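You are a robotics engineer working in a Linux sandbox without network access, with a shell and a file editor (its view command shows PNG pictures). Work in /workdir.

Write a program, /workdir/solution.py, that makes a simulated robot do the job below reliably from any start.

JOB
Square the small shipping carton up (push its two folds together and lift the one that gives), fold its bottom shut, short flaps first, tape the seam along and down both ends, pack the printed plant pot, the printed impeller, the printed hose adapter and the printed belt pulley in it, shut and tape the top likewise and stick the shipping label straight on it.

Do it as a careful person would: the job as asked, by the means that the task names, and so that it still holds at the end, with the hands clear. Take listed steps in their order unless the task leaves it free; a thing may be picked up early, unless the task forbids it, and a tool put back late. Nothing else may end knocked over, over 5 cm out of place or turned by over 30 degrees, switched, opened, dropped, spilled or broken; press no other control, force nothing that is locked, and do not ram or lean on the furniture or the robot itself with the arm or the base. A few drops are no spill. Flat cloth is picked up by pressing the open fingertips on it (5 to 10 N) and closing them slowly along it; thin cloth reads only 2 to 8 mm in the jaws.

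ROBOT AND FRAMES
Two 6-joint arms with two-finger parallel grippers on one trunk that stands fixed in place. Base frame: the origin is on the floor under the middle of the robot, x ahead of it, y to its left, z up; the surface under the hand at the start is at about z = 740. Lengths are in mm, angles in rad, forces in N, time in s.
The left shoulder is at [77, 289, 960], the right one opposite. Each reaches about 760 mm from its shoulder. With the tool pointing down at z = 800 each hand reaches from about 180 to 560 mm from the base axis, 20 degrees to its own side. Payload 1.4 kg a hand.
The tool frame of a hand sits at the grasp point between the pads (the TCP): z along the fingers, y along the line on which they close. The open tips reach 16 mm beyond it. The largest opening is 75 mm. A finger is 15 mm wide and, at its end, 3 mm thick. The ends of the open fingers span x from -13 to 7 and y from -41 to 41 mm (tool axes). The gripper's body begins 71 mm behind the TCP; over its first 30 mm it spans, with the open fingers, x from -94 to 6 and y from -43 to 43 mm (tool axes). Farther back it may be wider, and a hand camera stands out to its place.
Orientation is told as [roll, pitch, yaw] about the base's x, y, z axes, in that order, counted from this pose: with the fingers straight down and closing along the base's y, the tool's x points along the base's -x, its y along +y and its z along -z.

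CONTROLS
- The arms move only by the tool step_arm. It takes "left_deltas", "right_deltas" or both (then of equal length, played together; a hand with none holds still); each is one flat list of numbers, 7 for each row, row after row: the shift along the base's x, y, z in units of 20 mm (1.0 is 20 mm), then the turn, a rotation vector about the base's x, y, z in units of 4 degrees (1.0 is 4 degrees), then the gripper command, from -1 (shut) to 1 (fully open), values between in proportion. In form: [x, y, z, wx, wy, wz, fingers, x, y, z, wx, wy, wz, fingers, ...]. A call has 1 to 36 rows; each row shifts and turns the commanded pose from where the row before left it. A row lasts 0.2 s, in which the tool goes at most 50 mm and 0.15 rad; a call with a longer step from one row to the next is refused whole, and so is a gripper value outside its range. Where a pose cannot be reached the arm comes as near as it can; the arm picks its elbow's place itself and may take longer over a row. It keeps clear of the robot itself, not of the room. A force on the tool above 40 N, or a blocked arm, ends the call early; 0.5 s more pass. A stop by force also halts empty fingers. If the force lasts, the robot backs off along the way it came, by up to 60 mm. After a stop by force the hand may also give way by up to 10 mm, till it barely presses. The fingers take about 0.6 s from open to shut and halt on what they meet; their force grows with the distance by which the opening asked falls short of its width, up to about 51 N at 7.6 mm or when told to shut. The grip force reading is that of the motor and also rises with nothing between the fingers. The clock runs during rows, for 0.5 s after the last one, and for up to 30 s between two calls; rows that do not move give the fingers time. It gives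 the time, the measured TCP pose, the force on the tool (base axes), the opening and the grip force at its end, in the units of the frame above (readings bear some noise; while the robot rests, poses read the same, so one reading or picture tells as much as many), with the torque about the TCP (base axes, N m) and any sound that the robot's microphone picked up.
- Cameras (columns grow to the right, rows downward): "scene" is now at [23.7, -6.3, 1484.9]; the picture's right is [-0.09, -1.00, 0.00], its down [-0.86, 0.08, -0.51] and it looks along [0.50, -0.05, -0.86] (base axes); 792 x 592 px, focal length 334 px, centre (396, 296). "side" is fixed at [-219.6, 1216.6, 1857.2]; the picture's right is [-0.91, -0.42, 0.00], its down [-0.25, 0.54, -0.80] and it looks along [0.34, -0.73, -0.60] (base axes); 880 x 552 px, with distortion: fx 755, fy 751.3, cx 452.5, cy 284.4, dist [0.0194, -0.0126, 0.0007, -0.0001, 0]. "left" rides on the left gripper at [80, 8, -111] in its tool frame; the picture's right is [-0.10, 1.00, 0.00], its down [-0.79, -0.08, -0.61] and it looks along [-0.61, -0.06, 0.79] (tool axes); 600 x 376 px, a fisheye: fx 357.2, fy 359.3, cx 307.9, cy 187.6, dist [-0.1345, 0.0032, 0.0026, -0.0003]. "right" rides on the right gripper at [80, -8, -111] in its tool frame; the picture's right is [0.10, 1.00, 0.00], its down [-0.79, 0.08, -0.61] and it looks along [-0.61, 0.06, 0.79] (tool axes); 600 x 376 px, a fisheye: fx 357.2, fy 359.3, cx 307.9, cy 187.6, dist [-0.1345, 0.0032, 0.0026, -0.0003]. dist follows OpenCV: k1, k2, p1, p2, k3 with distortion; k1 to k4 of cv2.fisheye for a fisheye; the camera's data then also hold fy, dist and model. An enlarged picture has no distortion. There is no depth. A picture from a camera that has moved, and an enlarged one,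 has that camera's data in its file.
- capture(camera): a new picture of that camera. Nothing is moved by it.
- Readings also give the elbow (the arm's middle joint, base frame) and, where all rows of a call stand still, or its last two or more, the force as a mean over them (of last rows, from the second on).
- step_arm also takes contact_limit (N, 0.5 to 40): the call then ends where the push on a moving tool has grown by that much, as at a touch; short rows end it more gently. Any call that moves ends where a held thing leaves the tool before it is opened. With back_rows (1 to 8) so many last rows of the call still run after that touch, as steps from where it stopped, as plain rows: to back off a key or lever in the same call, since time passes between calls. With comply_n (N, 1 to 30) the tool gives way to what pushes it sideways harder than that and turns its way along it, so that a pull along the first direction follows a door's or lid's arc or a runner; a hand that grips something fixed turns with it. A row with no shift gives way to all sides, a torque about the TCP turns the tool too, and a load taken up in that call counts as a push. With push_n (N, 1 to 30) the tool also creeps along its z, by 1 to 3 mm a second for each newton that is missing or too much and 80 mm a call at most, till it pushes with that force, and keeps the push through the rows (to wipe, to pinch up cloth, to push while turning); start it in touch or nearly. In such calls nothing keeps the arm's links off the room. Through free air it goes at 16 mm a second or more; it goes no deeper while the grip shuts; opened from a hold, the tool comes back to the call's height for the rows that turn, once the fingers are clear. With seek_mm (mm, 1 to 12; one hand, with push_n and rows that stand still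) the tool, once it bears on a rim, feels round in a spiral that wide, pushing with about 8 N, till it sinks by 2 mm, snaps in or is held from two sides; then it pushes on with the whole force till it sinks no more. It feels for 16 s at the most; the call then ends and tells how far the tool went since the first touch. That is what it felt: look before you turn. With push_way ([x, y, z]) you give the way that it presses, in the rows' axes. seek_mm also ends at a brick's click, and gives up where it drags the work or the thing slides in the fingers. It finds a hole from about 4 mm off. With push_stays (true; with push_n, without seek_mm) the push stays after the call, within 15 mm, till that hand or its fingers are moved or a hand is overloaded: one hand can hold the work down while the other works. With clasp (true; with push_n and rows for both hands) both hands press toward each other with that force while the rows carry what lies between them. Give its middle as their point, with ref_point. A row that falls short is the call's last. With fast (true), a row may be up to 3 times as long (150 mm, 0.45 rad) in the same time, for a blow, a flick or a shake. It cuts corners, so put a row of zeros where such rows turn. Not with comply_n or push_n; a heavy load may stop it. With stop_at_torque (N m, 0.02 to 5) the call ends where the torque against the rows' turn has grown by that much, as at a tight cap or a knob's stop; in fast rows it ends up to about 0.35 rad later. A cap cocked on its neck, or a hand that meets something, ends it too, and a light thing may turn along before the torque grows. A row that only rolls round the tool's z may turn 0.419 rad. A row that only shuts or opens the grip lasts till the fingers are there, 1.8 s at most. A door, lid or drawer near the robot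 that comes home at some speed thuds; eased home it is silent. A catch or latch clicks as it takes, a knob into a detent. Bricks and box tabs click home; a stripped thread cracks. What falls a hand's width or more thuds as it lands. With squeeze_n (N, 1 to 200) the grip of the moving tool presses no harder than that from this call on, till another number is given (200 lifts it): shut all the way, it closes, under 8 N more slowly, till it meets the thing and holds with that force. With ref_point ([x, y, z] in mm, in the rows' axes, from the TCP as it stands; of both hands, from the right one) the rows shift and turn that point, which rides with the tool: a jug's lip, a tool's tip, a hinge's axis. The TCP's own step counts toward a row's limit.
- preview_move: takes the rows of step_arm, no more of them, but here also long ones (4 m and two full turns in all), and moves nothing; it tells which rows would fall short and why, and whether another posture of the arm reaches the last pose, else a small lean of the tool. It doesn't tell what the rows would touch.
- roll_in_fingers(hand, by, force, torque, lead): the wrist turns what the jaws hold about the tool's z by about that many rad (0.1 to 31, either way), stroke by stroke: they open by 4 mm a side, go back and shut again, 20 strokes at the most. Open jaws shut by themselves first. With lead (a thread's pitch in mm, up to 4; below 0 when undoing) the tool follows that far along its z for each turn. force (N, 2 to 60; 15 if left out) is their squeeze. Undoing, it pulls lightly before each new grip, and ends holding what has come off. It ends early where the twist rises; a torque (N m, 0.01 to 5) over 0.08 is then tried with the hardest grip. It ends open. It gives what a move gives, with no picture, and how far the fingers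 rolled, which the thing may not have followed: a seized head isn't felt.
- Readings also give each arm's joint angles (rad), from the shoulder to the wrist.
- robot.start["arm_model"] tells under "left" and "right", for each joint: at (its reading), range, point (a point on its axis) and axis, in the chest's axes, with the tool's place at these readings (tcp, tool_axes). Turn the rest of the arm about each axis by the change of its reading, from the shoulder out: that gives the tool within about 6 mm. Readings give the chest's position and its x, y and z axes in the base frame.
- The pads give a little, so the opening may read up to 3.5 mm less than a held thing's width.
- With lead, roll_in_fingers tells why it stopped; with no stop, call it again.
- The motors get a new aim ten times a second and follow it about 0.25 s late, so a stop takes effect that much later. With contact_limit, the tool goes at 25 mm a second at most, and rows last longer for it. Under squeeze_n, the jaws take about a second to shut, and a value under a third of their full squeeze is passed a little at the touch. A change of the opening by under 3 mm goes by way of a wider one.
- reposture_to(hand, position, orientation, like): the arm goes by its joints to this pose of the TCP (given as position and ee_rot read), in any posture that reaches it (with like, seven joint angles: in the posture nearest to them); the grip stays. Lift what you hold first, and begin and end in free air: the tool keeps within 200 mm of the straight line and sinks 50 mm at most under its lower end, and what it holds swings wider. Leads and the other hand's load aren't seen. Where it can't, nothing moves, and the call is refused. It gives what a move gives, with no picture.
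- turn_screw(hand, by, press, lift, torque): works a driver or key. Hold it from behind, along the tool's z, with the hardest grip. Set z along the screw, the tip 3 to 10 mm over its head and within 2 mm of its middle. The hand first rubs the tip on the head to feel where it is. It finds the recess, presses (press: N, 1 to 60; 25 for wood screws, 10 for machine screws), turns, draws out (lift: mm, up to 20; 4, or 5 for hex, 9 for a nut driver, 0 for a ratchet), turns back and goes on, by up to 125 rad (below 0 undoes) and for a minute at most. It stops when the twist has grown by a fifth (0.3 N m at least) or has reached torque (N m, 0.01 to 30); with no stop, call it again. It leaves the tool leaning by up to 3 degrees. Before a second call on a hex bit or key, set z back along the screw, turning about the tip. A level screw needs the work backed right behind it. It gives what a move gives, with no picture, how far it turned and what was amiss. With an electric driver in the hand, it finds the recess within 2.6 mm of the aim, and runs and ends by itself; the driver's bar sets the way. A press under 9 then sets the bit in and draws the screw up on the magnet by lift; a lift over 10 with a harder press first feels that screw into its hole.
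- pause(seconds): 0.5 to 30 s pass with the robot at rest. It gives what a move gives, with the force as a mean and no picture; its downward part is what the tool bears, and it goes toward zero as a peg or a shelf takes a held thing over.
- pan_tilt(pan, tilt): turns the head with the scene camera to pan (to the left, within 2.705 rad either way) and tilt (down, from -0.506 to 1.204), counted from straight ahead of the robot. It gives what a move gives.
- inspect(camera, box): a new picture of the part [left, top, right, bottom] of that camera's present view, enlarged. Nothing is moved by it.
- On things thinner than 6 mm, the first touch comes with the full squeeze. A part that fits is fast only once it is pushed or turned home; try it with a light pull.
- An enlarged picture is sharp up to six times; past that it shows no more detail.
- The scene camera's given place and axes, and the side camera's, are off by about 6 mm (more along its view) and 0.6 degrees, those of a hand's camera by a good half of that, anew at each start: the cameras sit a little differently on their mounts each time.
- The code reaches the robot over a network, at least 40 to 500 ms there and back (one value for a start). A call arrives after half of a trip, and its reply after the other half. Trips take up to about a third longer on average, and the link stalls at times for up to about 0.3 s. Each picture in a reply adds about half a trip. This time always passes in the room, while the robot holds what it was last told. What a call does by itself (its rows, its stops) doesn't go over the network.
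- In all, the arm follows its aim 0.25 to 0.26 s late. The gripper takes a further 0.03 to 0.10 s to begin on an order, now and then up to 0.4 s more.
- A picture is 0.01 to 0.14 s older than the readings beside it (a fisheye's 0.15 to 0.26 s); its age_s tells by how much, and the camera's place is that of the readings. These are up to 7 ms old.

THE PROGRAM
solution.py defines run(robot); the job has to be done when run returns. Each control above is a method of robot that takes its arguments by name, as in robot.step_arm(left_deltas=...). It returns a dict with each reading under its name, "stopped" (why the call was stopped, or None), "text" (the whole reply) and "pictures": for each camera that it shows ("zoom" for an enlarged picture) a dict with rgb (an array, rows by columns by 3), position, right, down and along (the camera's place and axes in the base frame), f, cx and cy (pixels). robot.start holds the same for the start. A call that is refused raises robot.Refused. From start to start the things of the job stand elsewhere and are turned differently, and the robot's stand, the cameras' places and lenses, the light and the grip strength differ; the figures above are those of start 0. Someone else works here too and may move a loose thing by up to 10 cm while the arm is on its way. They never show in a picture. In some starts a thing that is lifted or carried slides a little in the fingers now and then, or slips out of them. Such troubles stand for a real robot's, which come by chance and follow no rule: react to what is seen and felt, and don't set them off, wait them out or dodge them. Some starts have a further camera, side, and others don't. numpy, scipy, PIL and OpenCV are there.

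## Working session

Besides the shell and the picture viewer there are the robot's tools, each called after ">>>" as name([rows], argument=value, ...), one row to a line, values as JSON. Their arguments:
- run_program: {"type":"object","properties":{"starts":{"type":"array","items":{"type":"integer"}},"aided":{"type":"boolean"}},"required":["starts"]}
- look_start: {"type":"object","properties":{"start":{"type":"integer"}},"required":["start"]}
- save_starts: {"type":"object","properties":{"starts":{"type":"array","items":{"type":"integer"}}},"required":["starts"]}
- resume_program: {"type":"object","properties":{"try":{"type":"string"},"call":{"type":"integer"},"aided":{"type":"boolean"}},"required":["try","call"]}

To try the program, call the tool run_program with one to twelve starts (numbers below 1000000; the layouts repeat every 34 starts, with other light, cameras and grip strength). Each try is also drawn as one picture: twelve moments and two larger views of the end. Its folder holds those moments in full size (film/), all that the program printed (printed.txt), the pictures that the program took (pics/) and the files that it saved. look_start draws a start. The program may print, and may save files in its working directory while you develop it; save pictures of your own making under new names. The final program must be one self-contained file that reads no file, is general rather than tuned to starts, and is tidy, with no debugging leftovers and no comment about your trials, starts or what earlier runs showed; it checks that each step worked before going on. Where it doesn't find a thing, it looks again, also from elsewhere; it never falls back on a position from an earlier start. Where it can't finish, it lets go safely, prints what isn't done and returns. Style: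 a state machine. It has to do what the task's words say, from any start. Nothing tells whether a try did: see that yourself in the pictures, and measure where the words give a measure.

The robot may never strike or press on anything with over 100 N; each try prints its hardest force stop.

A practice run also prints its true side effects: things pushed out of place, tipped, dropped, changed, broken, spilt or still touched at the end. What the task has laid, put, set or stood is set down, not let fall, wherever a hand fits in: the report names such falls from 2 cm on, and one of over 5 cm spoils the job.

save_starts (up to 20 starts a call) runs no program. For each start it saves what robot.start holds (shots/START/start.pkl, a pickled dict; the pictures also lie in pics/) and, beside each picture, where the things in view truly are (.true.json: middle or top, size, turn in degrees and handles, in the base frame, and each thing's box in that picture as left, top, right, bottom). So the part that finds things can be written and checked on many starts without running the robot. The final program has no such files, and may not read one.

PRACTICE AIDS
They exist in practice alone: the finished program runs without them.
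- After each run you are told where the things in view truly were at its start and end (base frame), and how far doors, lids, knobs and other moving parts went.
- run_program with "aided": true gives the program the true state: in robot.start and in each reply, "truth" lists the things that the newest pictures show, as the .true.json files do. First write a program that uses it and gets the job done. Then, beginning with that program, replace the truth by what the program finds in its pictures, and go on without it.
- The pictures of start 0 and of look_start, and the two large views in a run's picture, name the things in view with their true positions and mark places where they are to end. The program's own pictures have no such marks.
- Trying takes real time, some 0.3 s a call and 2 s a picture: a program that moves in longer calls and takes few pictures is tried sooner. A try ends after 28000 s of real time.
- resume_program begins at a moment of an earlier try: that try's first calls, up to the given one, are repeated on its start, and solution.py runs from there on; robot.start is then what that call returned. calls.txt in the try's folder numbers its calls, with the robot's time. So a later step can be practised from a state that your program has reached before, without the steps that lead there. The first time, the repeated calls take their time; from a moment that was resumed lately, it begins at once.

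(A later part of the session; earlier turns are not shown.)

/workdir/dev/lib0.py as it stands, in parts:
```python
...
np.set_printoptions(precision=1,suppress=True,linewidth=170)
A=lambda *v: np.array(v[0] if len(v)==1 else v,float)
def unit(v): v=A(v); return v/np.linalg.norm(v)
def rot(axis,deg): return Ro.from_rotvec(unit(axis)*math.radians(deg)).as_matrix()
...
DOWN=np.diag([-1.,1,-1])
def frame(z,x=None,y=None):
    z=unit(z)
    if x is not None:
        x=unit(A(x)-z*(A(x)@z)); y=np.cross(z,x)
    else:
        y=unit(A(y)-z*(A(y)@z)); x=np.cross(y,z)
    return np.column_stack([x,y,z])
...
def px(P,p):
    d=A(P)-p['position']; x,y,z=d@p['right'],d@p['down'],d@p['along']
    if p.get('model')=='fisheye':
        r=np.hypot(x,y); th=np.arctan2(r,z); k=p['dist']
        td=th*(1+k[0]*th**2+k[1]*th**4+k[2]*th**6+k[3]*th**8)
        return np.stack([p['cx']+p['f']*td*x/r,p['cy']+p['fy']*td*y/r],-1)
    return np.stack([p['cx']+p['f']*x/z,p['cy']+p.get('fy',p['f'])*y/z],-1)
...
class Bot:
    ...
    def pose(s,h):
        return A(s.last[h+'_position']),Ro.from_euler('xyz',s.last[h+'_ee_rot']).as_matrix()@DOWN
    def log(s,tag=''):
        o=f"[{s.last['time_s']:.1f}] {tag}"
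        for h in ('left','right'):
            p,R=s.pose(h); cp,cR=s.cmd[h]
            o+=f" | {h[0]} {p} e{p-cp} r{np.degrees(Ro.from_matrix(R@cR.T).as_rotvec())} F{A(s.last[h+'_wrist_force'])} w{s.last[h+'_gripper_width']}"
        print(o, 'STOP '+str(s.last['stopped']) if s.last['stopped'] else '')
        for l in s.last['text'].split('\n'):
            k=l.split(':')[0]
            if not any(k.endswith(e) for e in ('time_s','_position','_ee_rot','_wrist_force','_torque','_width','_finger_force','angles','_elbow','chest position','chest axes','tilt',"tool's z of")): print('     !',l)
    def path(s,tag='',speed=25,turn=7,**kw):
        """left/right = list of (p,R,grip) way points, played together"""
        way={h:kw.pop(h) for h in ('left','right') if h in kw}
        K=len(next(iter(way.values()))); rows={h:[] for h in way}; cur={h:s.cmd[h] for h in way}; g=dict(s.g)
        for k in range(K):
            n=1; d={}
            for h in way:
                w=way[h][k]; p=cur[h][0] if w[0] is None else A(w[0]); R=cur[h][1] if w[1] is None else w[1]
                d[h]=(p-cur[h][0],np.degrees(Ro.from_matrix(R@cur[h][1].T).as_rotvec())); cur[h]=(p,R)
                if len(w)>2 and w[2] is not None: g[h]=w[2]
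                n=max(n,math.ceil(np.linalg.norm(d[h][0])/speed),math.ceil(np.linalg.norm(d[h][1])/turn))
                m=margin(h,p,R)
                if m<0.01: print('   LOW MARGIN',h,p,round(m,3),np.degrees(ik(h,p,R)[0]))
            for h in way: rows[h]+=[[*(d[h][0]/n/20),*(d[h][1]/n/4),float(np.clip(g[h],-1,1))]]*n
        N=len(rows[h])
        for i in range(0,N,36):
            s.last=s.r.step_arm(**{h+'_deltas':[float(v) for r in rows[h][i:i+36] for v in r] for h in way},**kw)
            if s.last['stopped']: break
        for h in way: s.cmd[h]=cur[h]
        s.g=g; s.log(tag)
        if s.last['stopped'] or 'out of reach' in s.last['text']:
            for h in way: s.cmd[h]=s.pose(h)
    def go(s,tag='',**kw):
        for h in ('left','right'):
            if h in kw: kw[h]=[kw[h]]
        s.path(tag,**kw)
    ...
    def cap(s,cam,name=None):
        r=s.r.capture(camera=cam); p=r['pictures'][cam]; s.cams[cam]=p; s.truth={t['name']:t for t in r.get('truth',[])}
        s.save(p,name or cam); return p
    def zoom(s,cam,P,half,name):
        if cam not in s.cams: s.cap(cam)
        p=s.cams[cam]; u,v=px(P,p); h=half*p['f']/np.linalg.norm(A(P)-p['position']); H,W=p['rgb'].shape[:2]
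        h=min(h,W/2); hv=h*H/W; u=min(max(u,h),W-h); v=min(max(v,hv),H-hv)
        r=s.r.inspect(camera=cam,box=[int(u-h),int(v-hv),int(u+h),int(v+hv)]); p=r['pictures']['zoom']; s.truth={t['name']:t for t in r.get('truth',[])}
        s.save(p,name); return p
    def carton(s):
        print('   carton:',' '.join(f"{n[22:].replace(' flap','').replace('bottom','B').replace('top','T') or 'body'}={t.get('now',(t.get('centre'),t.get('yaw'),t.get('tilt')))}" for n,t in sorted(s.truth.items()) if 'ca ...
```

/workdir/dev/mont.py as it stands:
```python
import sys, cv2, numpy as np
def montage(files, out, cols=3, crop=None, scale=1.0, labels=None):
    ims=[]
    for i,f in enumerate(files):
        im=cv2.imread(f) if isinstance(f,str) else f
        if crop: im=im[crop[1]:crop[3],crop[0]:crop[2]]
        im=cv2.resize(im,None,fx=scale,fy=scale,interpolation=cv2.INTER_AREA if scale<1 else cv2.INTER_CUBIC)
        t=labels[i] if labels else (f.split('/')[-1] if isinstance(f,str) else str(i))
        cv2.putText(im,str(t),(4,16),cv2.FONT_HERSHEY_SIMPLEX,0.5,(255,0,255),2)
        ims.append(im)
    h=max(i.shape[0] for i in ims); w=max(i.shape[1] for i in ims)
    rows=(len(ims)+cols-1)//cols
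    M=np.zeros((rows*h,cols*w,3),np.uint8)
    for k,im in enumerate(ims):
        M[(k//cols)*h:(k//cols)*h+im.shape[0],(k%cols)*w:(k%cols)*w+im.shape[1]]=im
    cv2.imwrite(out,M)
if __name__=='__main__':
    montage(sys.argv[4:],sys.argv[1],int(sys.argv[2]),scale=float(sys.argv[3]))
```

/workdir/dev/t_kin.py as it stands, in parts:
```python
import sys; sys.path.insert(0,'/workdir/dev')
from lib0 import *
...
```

View /workdir/view/a.png

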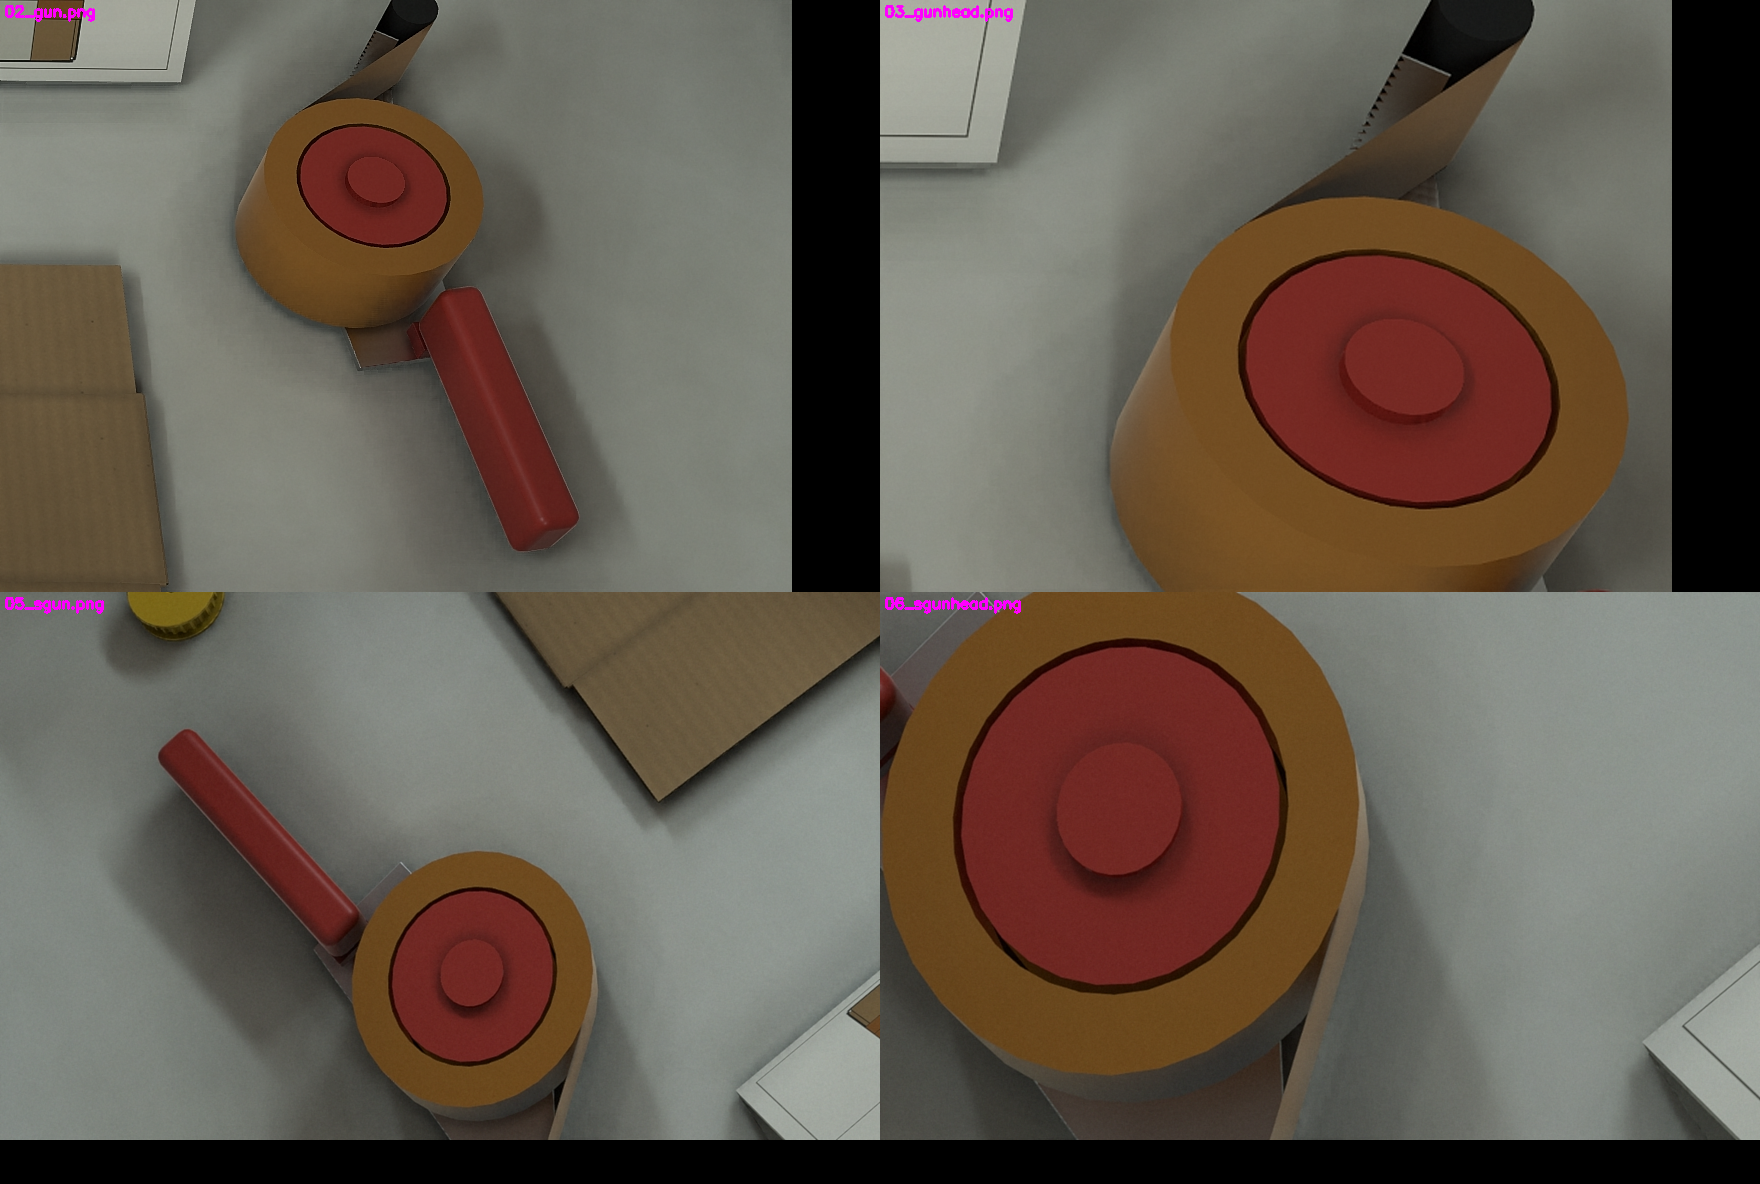

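View /workdir/view/b.png

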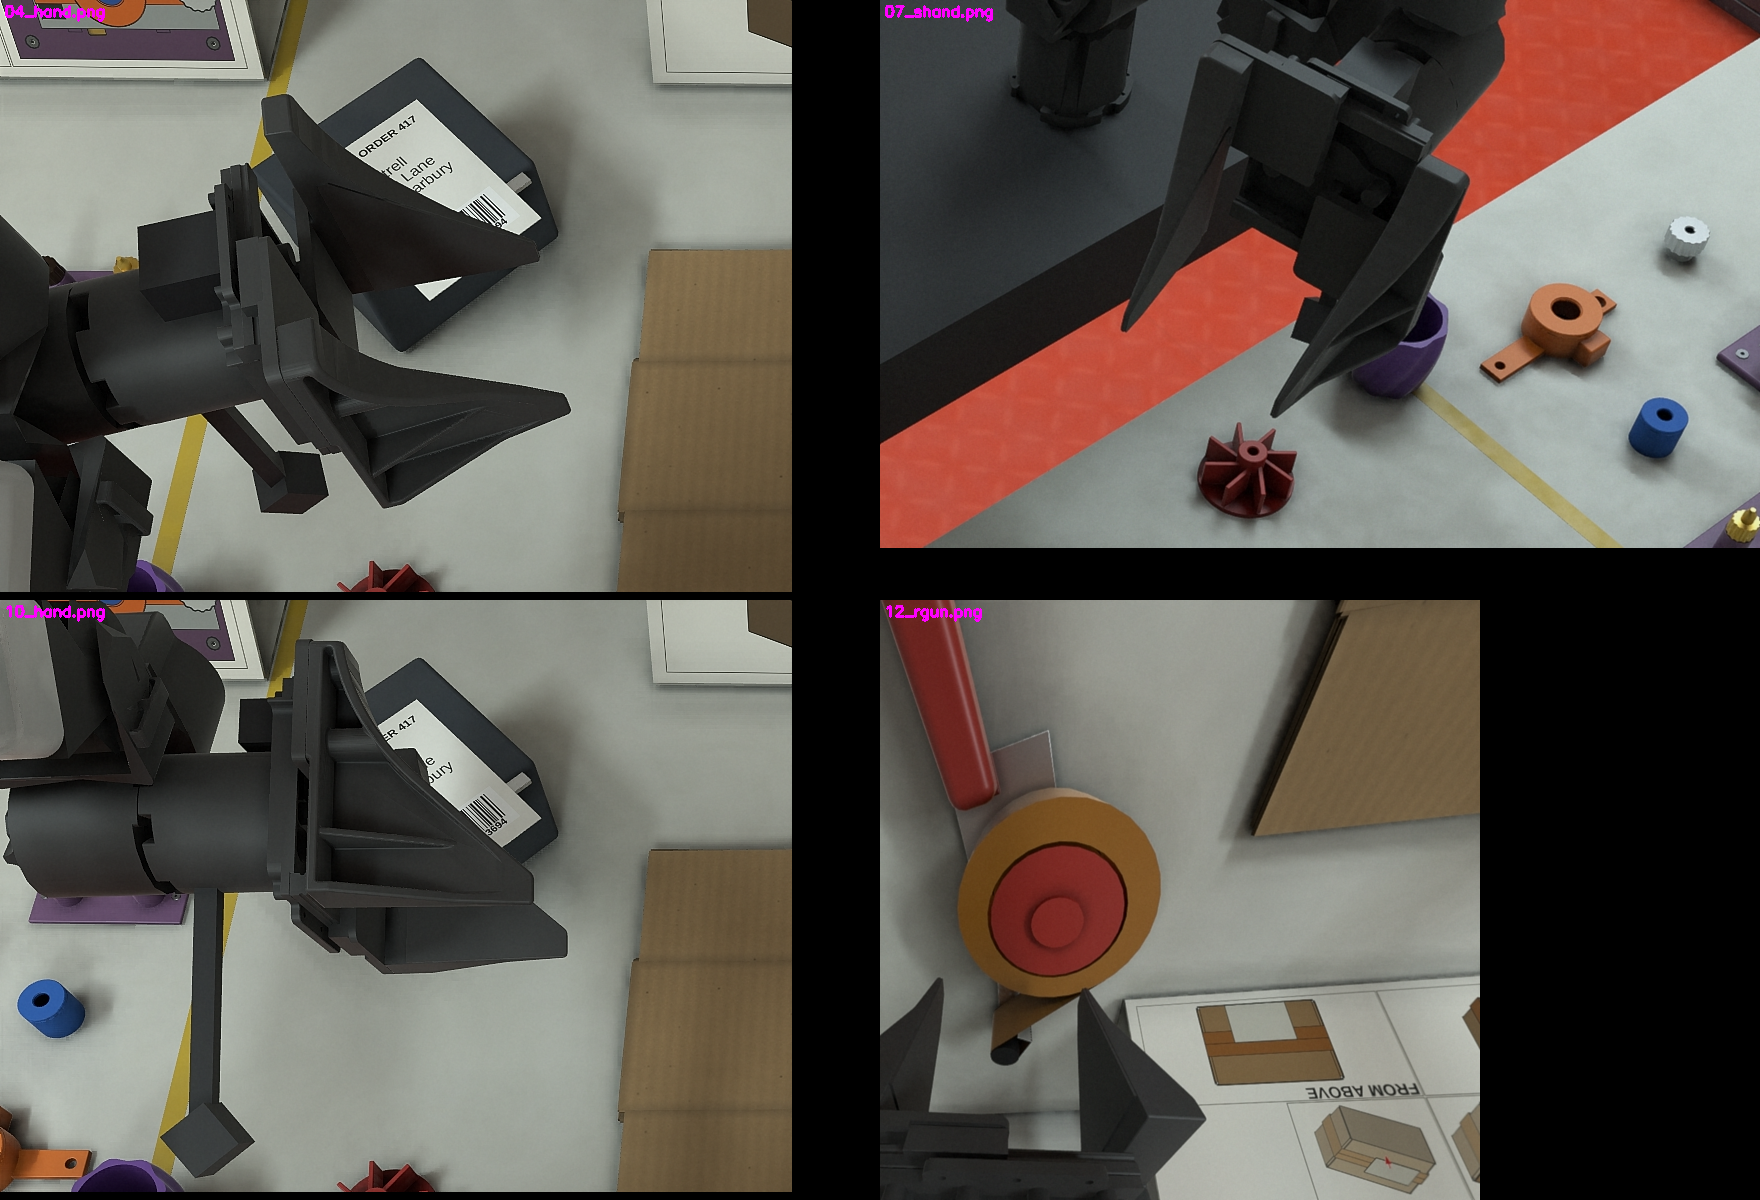

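```bash
cd /workdir; cat > dev/ortho.py <<'E'
import sys; sys.path.insert(0,'/workdir/dev')
from lib0 import *
def load(f):
    f=f[:-4] if f.endswith('.png') else f
    p={k:(np.array(v) if isinstance(v,list) else v) for k,v in json.load(open(f+'.json')).items()}
    p['rgb']=cv2.imread(f+'.png')[...,::-1]; return p
def ortho(p,o,ex,ey,xr,yr,s=3,grid=20,gain=1.5):
    xs=np.arange(xr[0],xr[1],1/s); ys=np.arange(yr[1],yr[0],-1/s)
    P=A(o)+xs[None,:,None]*A(ex)+ys[:,None,None]*A(ey)
    uv=px(P,p).astype(np.float32)-0.5
    im=cv2.remap(np.ascontiguousarray(p['rgb'][...,::-1]),uv[...,0],uv[...,1],cv2.INTER_LINEAR)
    im=np.clip(im*float(gain),0,255).astype(np.uint8)
    if grid:
        ov=im.copy()
        for x in range(int(math.ceil(xr[0]/grid)*grid),xr[1],grid):
            u=int((x-xr[0])*s); cv2.line(ov,(u,0),(u,im.shape[0]),(255,255,0),1); cv2.putText(im,str(x),(u+1,im.shape[0]-4),0,0.35,(255,255,0),1); cv2.putText(ov,str(x),(u+1,im.shape[0]-4),0,0.35,(255,255,0),1)
        for y in range(int(math.ceil(yr[0]/grid)*grid),yr[1],grid):
            v=int((yr[1]-y)*s); cv2.line(ov,(0,v),(im.shape[1],v),(255,255,0),1); cv2.putText(im,str(y),(1,v-2),0,0.35,(255,255,0),1); cv2.putText(ov,str(y),(1,v-2),0,0.35,(255,255,0),1)
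        im=cv2.addWeighted(im,.7,ov,.3,0)
    return im
E
python3 - <<'E'
import sys; sys.path.insert(0,'/workdir/dev')
from ortho import *
from mont import montage
ex=rot(Z,10)@X; ey=rot(Z,10)@Y
d='runs/004_start9/'
ims=[ortho(load(d+f),A(494,-356,z),ex,ey,(-170,170),(-80,80),s=2.6) for f,z in (('02_gun',793),('05_sgun',793),('02_gun',783),('05_sgun',783),('02_gun',742),('05_sgun',742))]
montage(ims,'view/a.png',2,labels=[793,793,783,783,742,742])
E
```

```text
(no output)
```

View /workdir/view/a.png

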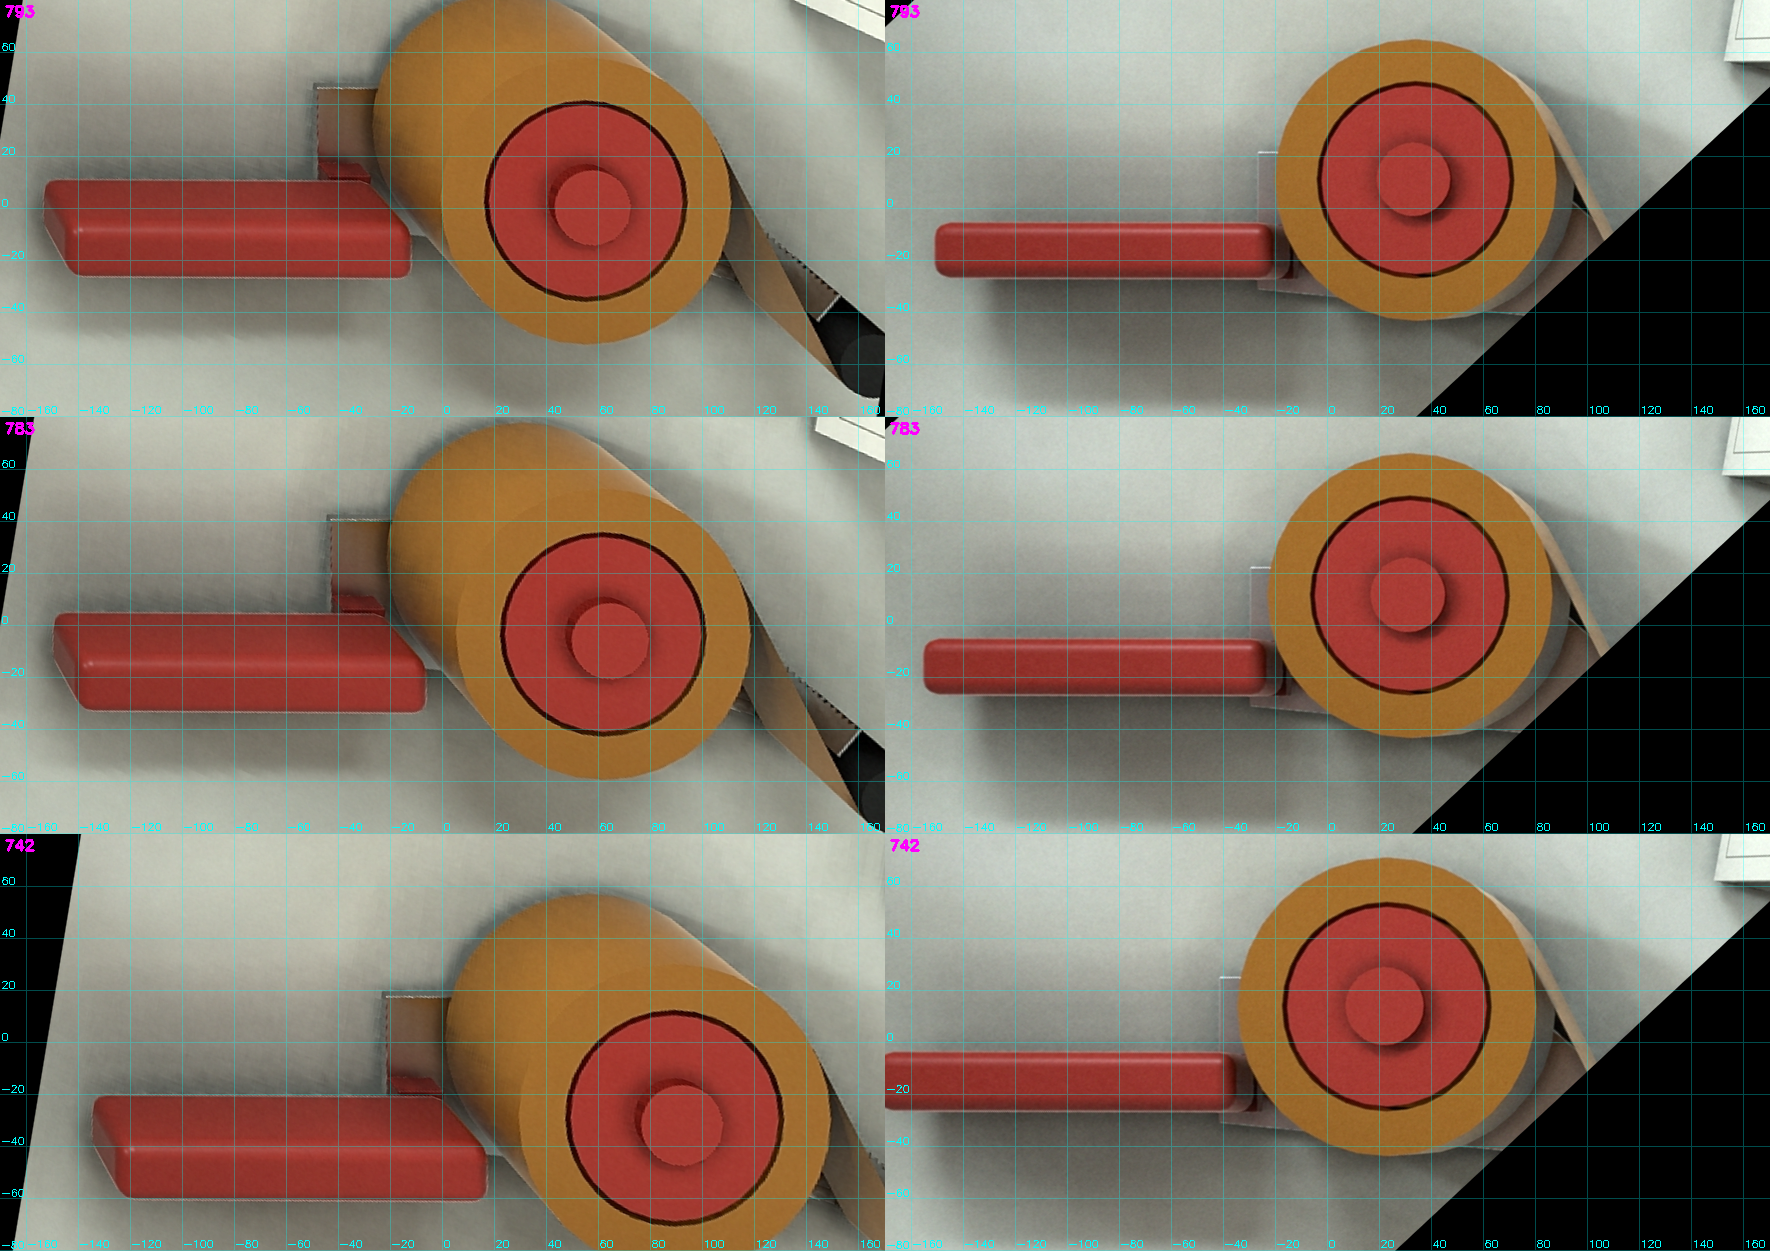

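```bash
cd /workdir; cat > dev/e2.py <<'E'
def tip(p,R): return A(p)-16*R[:,2]
def run(robot):
    b=Bot(robot); b.cap('scene')
    RL=frame(A(.4,-.65,-.65),x=A(-.85,-.5,0)); RR=frame(A(.1,.35,-.93),x=-X)
    b.go('over',left=(tip((380,170,860),RL),RL,-1),right=(tip((380,-245,860),RR),RR,-1))
    b.go('down',left=(tip((380,165,760),RL),RL),right=(tip((380,-245,760),RR),RR))
    for z in (750,746,742,738,734,730,742):
        b.go('z%d'%z,left=(tip((380,165,z),RL),RL),right=(tip((380,-245,z),RR),RR))
    b.zoom('scene',A(380,-40,760),300,'z'); b.carton()
    for d in (10,5,0,-4,-8):
        b.go('d%d'%d,left=(tip((380,150+d,743),RL),RL),right=(tip((380,-230-d,743),RR),RR))
    b.zoom('scene',A(380,-40,760),300,'z'); b.carton()
    def pt(a,r=148,off=0):
        a=math.radians(a); return A(380,-75-r*math.cos(a),743+r*math.sin(a)-off)
    for a in (5,10,20,35,50,70,90):
        b.go('a%d'%a,right=(tip(pt(a,147,min(12,a*.5)),RR),RR),speed=8)
        b.zoom('scene',A(380,-40,800),300,'z'); b.carton()
    b.go('rel',right=(tip(A(380,-150,860),RR),RR),speed=8)
    b.zoom('scene',A(380,-40,800),300,'z'); b.carton()
    b.go('rel',right=(tip(A(380,-250,860),RR),RR),speed=8)
    b.zoom('scene',A(380,-40,800),300,'z'); b.carton()
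    robot.pause(seconds=5)
    b.zoom('scene',A(380,-40,800),300,'z'); b.carton()
E
cat dev/lib0.py dev/e2.py > solution.py
```

```text
(no output)
```

>>> run_program(starts=[9], aided=true)

```text
start 9: the program ran to its end; ended at 37 s after 37 calls; force stops 0; side effects: order label is still touched; picture: runs/005_start9/film.png
truly, at the start (base frame, mm): small shipping carton middle [380.0, 35.0, 742.0], turned -90.0 degrees; printed plant pot middle [262.0, 386.0, 764.0], turned -70.0 degrees; small shipping carton inside top [335.0, 35.0, 818.0], turned -90.0 degrees; printed impeller middle [272.0, 264.0, 753.0], turned -128.0 degrees; printed hose adapter middle [229.0, -287.0, 759.0], turned 144.0 degrees; printed belt pulley middle [264.0, -362.0, 751.0], turned -97.0 degrees; shipping label middle [492.0, 257.0, 815.0], turned -45.0 degrees; small shipping carton back bottom flap middle [291.0, -115.0, 751.0], turned to 0.0 degrees (shut 90.0, open 0.0); small shipping carton back wall middle [380.0, -115.0, 751.0], turned to 178.0 degrees (shut 90.0, open 0.0); small shipping carton back top flap middle [469.0, -115.0, 751.0], turned to 0.0 degrees (shut 90.0, open 0.0); small shipping carton left bottom flap middle [295.0, 70.0, 748.0], turned to 0.0 degrees (shut 90.0, open 0.0); small shipping carton left wall middle [380.0, 70.0, 748.0], turned to 2.0 degrees (shut 90.0, open 0.0); label feeder middle [511.0, 276.0, 777.0], turned -45.0 degrees; small shipping carton front bottom flap middle [291.0, 35.0, 742.0], turned to 0.0 degrees (shut 90.0, open 0.0); small shipping carton left top flap middle [465.0, 70.0, 748.0], turned to 0.0 degrees (shut 90.0, open 0.0); small shipping carton front top flap middle [469.0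, 35.0, 742.0], turned to 0.0 degrees (shut 90.0, open 0.0)
truly, at the end (base frame, mm): small shipping carton middle [380.0, 37.0, 742.0], turned -90.0 degrees; printed plant pot middle [262.0, 386.0, 764.0], turned -70.0 degrees; small shipping carton inside top [335.0, 37.0, 818.0], turned -90.0 degrees; printed impeller middle [272.0, 264.0, 753.0], turned -128.0 degrees; printed hose adapter middle [229.0, -287.0, 759.0], turned 144.0 degrees; printed belt pulley middle [264.0, -362.0, 751.0], turned -97.0 degrees; shipping label middle [493.0, 256.0, 816.0], turned -44.0 degrees; small shipping carton left wall middle [380.0, 72.0, 748.0], turned to 2.0 degrees (shut 90.0, open 0.0); small shipping carton left bottom flap middle [295.0, 72.0, 748.0], turned to 0.0 degrees (shut 90.0, open 0.0); small shipping carton left top flap middle [465.0, 72.0, 748.0], turned to 0.0 degrees (shut 90.0, open 0.0); small shipping carton front bottom flap middle [291.0, 37.0, 742.0], turned to 0.0 degrees (shut 90.0, open 0.0); small shipping carton front top flap middle [469.0, 36.0, 742.0], turned to 0.0 degrees (shut 90.0, open 0.0); small shipping carton right wall middle [380.0, -149.0, 744.0], turned to 2.0 degrees (shut 90.0, open 0.0); label feeder middle [511.0, 275.0, 777.0], turned -44.0 degrees; small shipping carton right bottom flap middle [295.0, -148.0, 744.0], turned to -0.0 degrees (shut 90.0, open 0.0); small shipping carton back wall middle [380.0, -113.0, 751.0], turned to 178.0 degrees (shut 90.0, open 0.0)
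truly, parts that move: small shipping carton back bottom flap turns from 90 (shut) to 0 (open) degrees: 0 at the start, 0 to 0 on the way, 0 at the end; small shipping carton back wall turns from 90 (shut) to 0 (open) degrees: 178 at the start, 178 to 178 on the way, 178 at the end; small shipping carton back top flap turns from 90 (shut) to 0 (open) degrees: 0 at the start, 0 to 0 on the way, 0 at the end; small shipping carton left bottom flap turns from 90 (shut) to 0 (open) degrees: 0 at the start, 0 to 0 on the way, 0 at the end; small shipping carton left wall turns from 90 (shut) to 0 (open) degrees: 2 at the start, 2 to 2 on the way, 2 at the end; small shipping carton front bottom flap turns from 90 (shut) to 0 (open) degrees: 0 at the start, 0 to 0 on the way, 0 at the end; small shipping carton left top flap turns from 90 (shut) to 0 (open) degrees: 0 at the start, 0 to 0 on the way, 0 at the end; small shipping carton front top flap turns from 90 (shut) to 0 (open) degrees: 0 at the start, 0 to 0 on the way, 0 at the end
=178.0 front B=0.0 front T=0.0 left B=0.0 left T=0.0 left wall=2.0
[17.1] a20 | l [380.8 169.6 764.4] e[ 7.2 17.2 11. ] r[-0.1 -2.7  1.9] F[-14.5  14.3  14.6] w0.0 | r [ 376.2 -220.2  795.6] e[-2.2 -1.5 -2.6] r[ 0.3  0.3 -0.2] F[ 0.9 -1.6 -1.8] w0.0 
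   carton: body=([380.0, 37.0, 742.0], -90.0, 0) back B=0.0 back T=0.0 back wall=178.0 front B=0.0 front T=0.0 left B=0.0 left T=0.0 left wall=2.0
[18.8] a35 | l [380.8 169.4 764.5] e[ 7.2 17.  11.1] r[-0.1 -2.6  1.9] F[-14.9  14.6  14.6] w0.0 | r [ 376.5 -201.6  827.6] e[-1.9 -0.6 -2.6] r[ 0.2  0.3 -0.1] F[-6.2  1.1 -1.2] w0.0 
   carton: body=([380.0, 37.0, 742.0], -90.0, 0) back B=0.0 back T=0.0 back wall=178.0 front B=0.0 front T=0.0 left B=0.0 left T=0.0 left wall=2.0
[20.5] a50 | l [380.8 169.3 764.6] e[ 7.2 16.9 11.2] r[-0.3 -2.7  1.9] F[-14.3  13.8  13.5] w0.0 | r [ 377.9 -175.1  856.1] e[-0.5 -0.  -2.4] r[ 0.2  0.3 -0.1] F[-0.8 -0.7 -1.9] w0.0 
   carton: body=([380.0, 37.0, 742.0], -90.0, 0) back B=0.0 back T=0.0 back wall=178.0 front B=0.0 front T=0.0 left B=0.0 left T=0.0 left wall=2.0
[22.6] a70 | l [380.6 169.3 764.6] e[ 7.  16.9 11.2] r[-0.3 -2.7  2. ] F[-14.   14.3  14.3] w0.0 | r [ 377.7 -131.5  879.6] e[-0.7 -0.6 -4.4] r[ 0.1  0.3 -0.1] F[ 0.5 -0.4 -1.5] w0.0 
   carton: body=([380.0, 37.0, 742.0], -90.0, 0) back B=0.0 back T=0.0 back wall=178.0 front B=0.0 front T=0.0 left B=0.0 left T=0.0 left wall=2.0
[24.7] a90 | l [380.6 169.1 764.7] e[ 7.  16.7 11.3] r[-0.3 -2.6  2. ] F[-13.9  13.9  13.9] w0.0 | r [378.7 -80.5 893.8] e[0.3 0.1 0.9] r[ 0.2 -0.3 -0. ] F[-2.9 -1.4 -0.4] w0.0 
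   carton: body=([380.0, 37.0, 742.0], -90.0, 0) back B=0.0 back T=0.0 back wall=178.0 front B=0.0 front T=0.0 left B=0.0 left T=0.0 left wall=2.0
[27.4] rel | l [380.7 168.9 764.7] e[ 7.1 16.5 11.3] r[-0.3 -2.6  2. ] F[-13.9  14.   14.2] w0.0 | r [ 378.7 -155.4  873.2] e[ 0.3  0.2 -1.7] r[-0.4  0.2 -0.2] F[2.7 1.6 2.2] w0.0 
   carton: body=([380.0, 37.0, 742.0], -90.0, 0) back B=0.0 back T=0.0 back wall=178.0 front B=0.0 front T=0.0 left B=0.0 left T=0.0 left wall=2.0
[30.8] rel | l [380.9 168.5 764.8] e[ 7.3 16.1 11.4] r[-0.3 -2.6  2. ] F[-13.8  14.5  13.4] w0.0 | r [ 377.1 -255.8  873.6] e[-1.3 -0.2 -1.3] r[-0.3  0.  -0.2] F[-5.5  0.4 -0.6] w0.0 
   carton: body=([380.0, 37.0, 742.0], -90.0, 0) back B=0.0 back wall=178.0 front B=0.0 front T=0.0 left B=0.0 left T=0.0 left wall=2.0
   carton: body=([380.0, 37.0, 742.0], -90.0, 0) back B=0.0 back wall=178.0 front B=0.0 front T=0.0 left B=0.0 left T=0.0 left wall=2.0
```

```bash
cd /workdir; d=$(ls -d runs/* | tail -1); grep -v carton $d/printed.txt | head -18; python3 dev/mont.py view/a.png 2 1 $d/{02_z,03_z}.png
```

```text
[2.5] over | l [376.3 180.8 871.6] e[2.7 0.4 1.2] r[ 0.6 -0.2 -0.2] F[ 2.9 -0.3 -0.3] w0.0 | r [ 377.4 -250.9  876.7] e[-1.  -0.3  1.8] r[-0.3 -0.2 -0. ] F[4.9 1.2 1.2] w0.0 
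[4.1] down | l [376.1 174.2 774.5] e[ 2.5 -1.2  4.1] r[ 0.1 -0.3 -0.4] F[0.5 2.3 3.6] w0.0 | r [ 379.  -251.2  776.3] e[ 0.6 -0.6  1.4] r[-0.3 -0.5 -0.1] F[0.2 0.6 1.9] w0.0 
[4.9] z750 | l [375.5 174.1 767.4] e[ 1.9 -1.3  7. ] r[-0.2 -0.3 -0.4] F[-4.5  1.3  7.4] w0.0 | r [ 378. -251.  766.] e[-0.4 -0.4  1.1] r[-0.3 -0.4 -0.1] F[-4.2  1.7  3.1] w0.0 
[5.7] z746 | l [375.6 173.7 767.2] e[ 2.  -1.7 10.8] r[-1.1 -1.3 -1. ] F[-6.2  3.4  7.8] w0.0 | r [ 378.2 -250.3  762.4] e[-0.2  0.3  1.5] r[-0.3 -0.3 -0. ] F[-5.7  0.1  3.5] w0.0 
[6.5] z742 | l [376.  173.5 766.7] e[ 2.4 -1.9 14.3] r[-1.7 -1.7 -1.3] F[-13.6   6.6  17.9] w0.0 | r [ 378.2 -251.2  757.8] e[-0.2 -0.6  0.9] r[-0.3 -0.2 -0.1] F[-1.3  1.1  0.4] w0.0 
[7.3] z738 | l [376.  173.6 766.7] e[ 2.4 -1.8 18.3] r[-2.7 -2.6 -1.9] F[-11.7   6.5  15.1] w0.0 | r [ 378.5 -251.3  755.7] e[ 0.1 -0.7  2.8] r[-0.3 -0.2 -0.1] F[-1.5 -0.3  2.1] w0.0 
[8.1] z734 | l [376.3 173.  766.2] e[ 2.7 -2.4 21.8] r[-3.5 -3.8 -2.2] F[-11.6   8.   18.1] w0.0 | r [ 378.4 -251.6  755.2] e[ 0.  -1.   6.3] r[-0.2 -0.2 -0.2] F[-2.   0.4  5.3] w0.0 
[8.8] z730 | l [376.6 172.9 766.1] e[ 3.  -2.5 25.7] r[-4.1 -4.5 -2.7] F[-15.5   7.2  18.4] w0.0 | r [ 378.3 -250.8  754.9] e[-0.1 -0.2 10. ] r[ 0.3 -0.1 -0.2] F[-3.6 -0.2  8.1] w0.0 
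[9.6] z742 | l [376.1 173.4 767.2] e[ 2.5 -2.  14.8] r[-3.3 -3.4 -2.3] F[-5.6  6.2  5.7] w0.0 | r [ 377.7 -250.2  756.6] e[-0.7  0.4 -0.3] r[ 0.3  0.  -0.2] F[ 1.1 -0.1 -0.8] w0.0 
[10.5] d10 | l [376.8 173.  766.5] e[ 3.2  2.6 13.1] r[-2.2 -2.8 -1.3] F[-8.1  7.3  9. ] w0.0 | r [ 377.6 -245.7  756.9] e[-0.8 -0.1 -1. ] r[ 0.3  0.2 -0.1] F[ 0.  -0.2 -0.6] w0.0 
[11.3] d5 | l [377.5 172.3 765.8] e[ 3.9  6.9 12.4] r[-2.  -3.  -0.7] F[-8.9 10.5 12.4] w0.0 | r [ 378.1 -241.2  756.4] e[-0.3 -0.6 -1.5] r[ 0.4  0.1 -0.2] F[1.3 1.  1.5] w0.0 
[12.1] d0 | l [378.7 171.3 765.2] e[ 5.1 10.9 11.8] r[-1.3 -3.1  0.1] F[-11.7  11.8  12.6] w0.0 | r [ 378.4 -235.5  756.7] e[ 0.   0.1 -1.2] r[ 0.3  0.2 -0.1] F[ 2.2 -0.5 -0.6] w0.0 
[12.8] d-4 | l [379.7 170.4 764.7] e[ 6.1 14.  11.3] r[-0.7 -2.9  1. ] F[-17.7  15.9  16.3] w0.0 | r [ 379.6 -231.7  756.6] e[ 1.2 -0.1 -1.3] r[ 0.4 -0.1 -0.1] F[ 0.4 -0.8 -1.2] w0.0 
[13.6] d-8 | l [380.8 169.8 764.2] e[ 7.2 17.4 10.8] r[-0.1 -2.7  1.9] F[-16.6  14.8  16.2] w0.0 | r [ 379.1 -229.8  756.7] e[ 0.7 -2.2 -1.2] r[ 0.1 -0.  -0.3] F[ 1.5 -1.1 -0.7] w0.0 
[14.7] a5 | l [380.8 169.8 764.3] e[ 7.2 17.4 10.9] r[-0.1 -2.7  1.9] F[-14.6  15.9  14.8] w0.0 | r [ 377.8 -228.7  765.1] e[-0.6 -1.7 -3.1] r[ 0.1  0.2 -0.1] F[-0.8 -0.4 -1.5] w0.0 
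[15.8] a10 | l [380.8 169.7 764.4] e[ 7.2 17.3 11. ] r[-0.1 -2.7  1.9] F[-15.   15.4  15. ] w0.0 | r [ 376.8 -226.8  775.5] e[-1.6 -1.4 -2.9] r[ 0.1  0.3 -0. ] F[-3.2 -0.3 -1.9] w0.0 
[17.1] a20 | l [380.8 169.6 764.4] e[ 7.2 17.2 11. ] r[-0.1 -2.7  1.9] F[-14.5  14.3  14.6] w0.0 | r [ 376.2 -220.2  795.6] e[-2.2 -1.5 -2.6] r[ 0.3  0.3 -0.2] F[ 0.9 -1.6 -1.8] w0.0 
[18.8] a35 | l [380.8 169.4 764.5] e[ 7.2 17.  11.1] r[-0.1 -2.6  1.9] F[-14.9  14.6  14.6] w0.0 | r [ 376.5 -201.6  827.6] e[-1.9 -0.6 -2.6] r[ 0.2  0.3 -0.1] F[-6.2  1.1 -1.2] w0.0 
```

View /workdir/view/a.png

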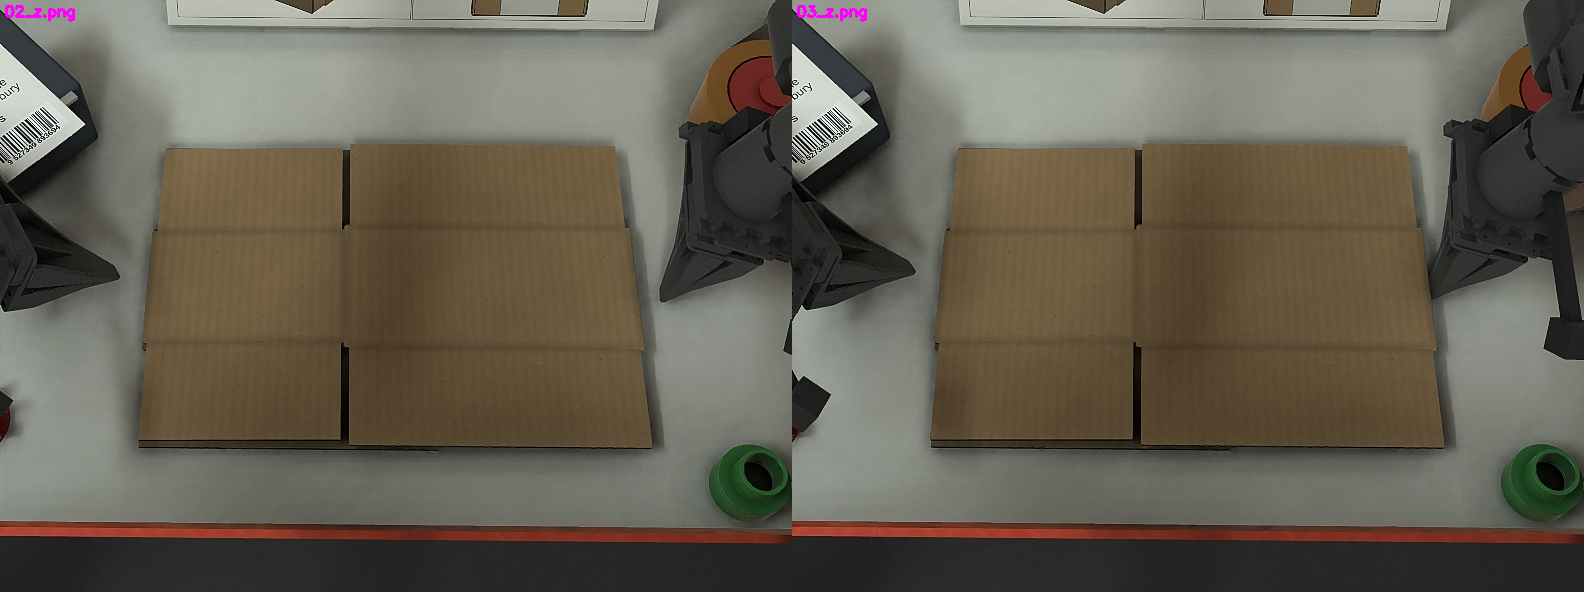

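```bash
cd /workdir; python3 - <<'E'
s=open('dev/lib0.py').read()
s=s.replace("A=lambda","import builtins\ndef print(*a):\n    with open('log.txt','a') as f: builtins.print(*a,file=f)\ndef tip(p,R): return A(p)-16*R[:,2]\nA=lambda",1)
s=s.replace("""            p,R=s.pose(h); cp,cR=s.cmd[h]
            o+=f" | {h[0]} {p} e{p-cp} r{np.degrees(Ro.from_matrix(R@cR.T).as_rotvec())} F{A(s.last[h+'_wrist_force'])} w{s.last[h+'_gripper_width']}\"""",
"""            if only and h not in only: continue
            p,R=s.pose(h); cp,cR=s.cmd[h]; I=lambda v:','.join('%d'%round(x) for x in v)
            o+=f" | {h[0]} {I(p)} e {I(p-cp)} r {I(np.degrees(Ro.from_matrix(R@cR.T).as_rotvec()))} F {I(s.last[h+'_wrist_force'])} w{s.last[h+'_gripper_width']:.1f}\"""")
s=s.replace("def log(s,tag=''):","def log(s,tag='',only=None):").replace("s.g=g; s.log(tag)","s.g=g; s.log(tag,way)")
s=s.replace("""print('   carton:',' '.join(f"{n[22:].replace(' flap','').replace('bottom','B').replace('top','T') or 'body'}={t.get('now',(t.get('centre'),t.get('yaw'),t.get('tilt')))}" for n,t in sorted(s.truth.items()) if 'carton' in n and 'inside' not in n))""",
"""print('   carton:',' '.join(f"{''.join(w[0] for w in n[22:].replace(' flap','').split())}={t.get('now',(t.get('centre'),t.get('yaw'),t.get('tilt')))}".replace('.0','') for n,t in sorted(s.truth.items()) if 'carton' in n and 'inside' not in n))""")
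open('dev/lib0.py','w').write(s)
E
cat > dev/e2.py <<'E'
def run(robot):
    b=Bot(robot)
    b.go('away',left=(A(300,300,960),DOWN),right=(A(300,-300,960),DOWN))
    b.cap('scene'); t=b.truth['small shipping carton']
    c=A(t['centre'][0],t['centre'][1],0); u=rot(Z,t['yaw'])@X; v=np.cross(Z,u)
    P=lambda a,z,d=0: c+a*u+d*v+z*Z
    RL=frame(.3*v+.7*u-.7*Z,x=-v); RR=frame(.1*v-.35*u-.93*Z,x=-v)
    b.go('over',left=(tip(P(-130,860),RL),RL,-1),right=(tip(P(280,860),RR),RR,-1))
    b.go('down',left=(tip(P(-130,760),RL),RL),right=(tip(P(280,760),RR),RR))
    b.go('down',left=(tip(P(-130,741),RL),RL),right=(tip(P(280,741),RR),RR))
    for d in (5,0,-4,-8):
        b.go('d%d'%d,left=(tip(P(-112-d,741),RL),RL),right=(tip(P(263+d,742),RR),RR))
    b.zoom('scene',P(70,760),300,'z'); b.carton()
    def pt(a,r=148,off=0):
        a=math.radians(a); return P(110+r*math.cos(a),743+r*math.sin(a)-off)
    for a in (5,10,20,35,50,70,90):
        b.go('a%d'%a,right=(tip(pt(a,145,min(15,a*.6)),RR),RR),speed=8)
        b.zoom('scene',P(70,800),300,'z'); b.carton()
    b.go('rel',right=(tip(P(180,860),RR),RR),speed=8)
    b.zoom('scene',P(70,800),300,'z'); b.carton()
    b.go('rel',right=(tip(P(280,860),RR),RR),speed=8)
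    b.zoom('scene',P(70,800),300,'z'); b.carton()
    robot.pause(seconds=5)
    b.zoom('scene',P(70,800),300,'z'); b.carton()
E
cat dev/lib0.py dev/e2.py > solution.py
```

```text
(no output)
```

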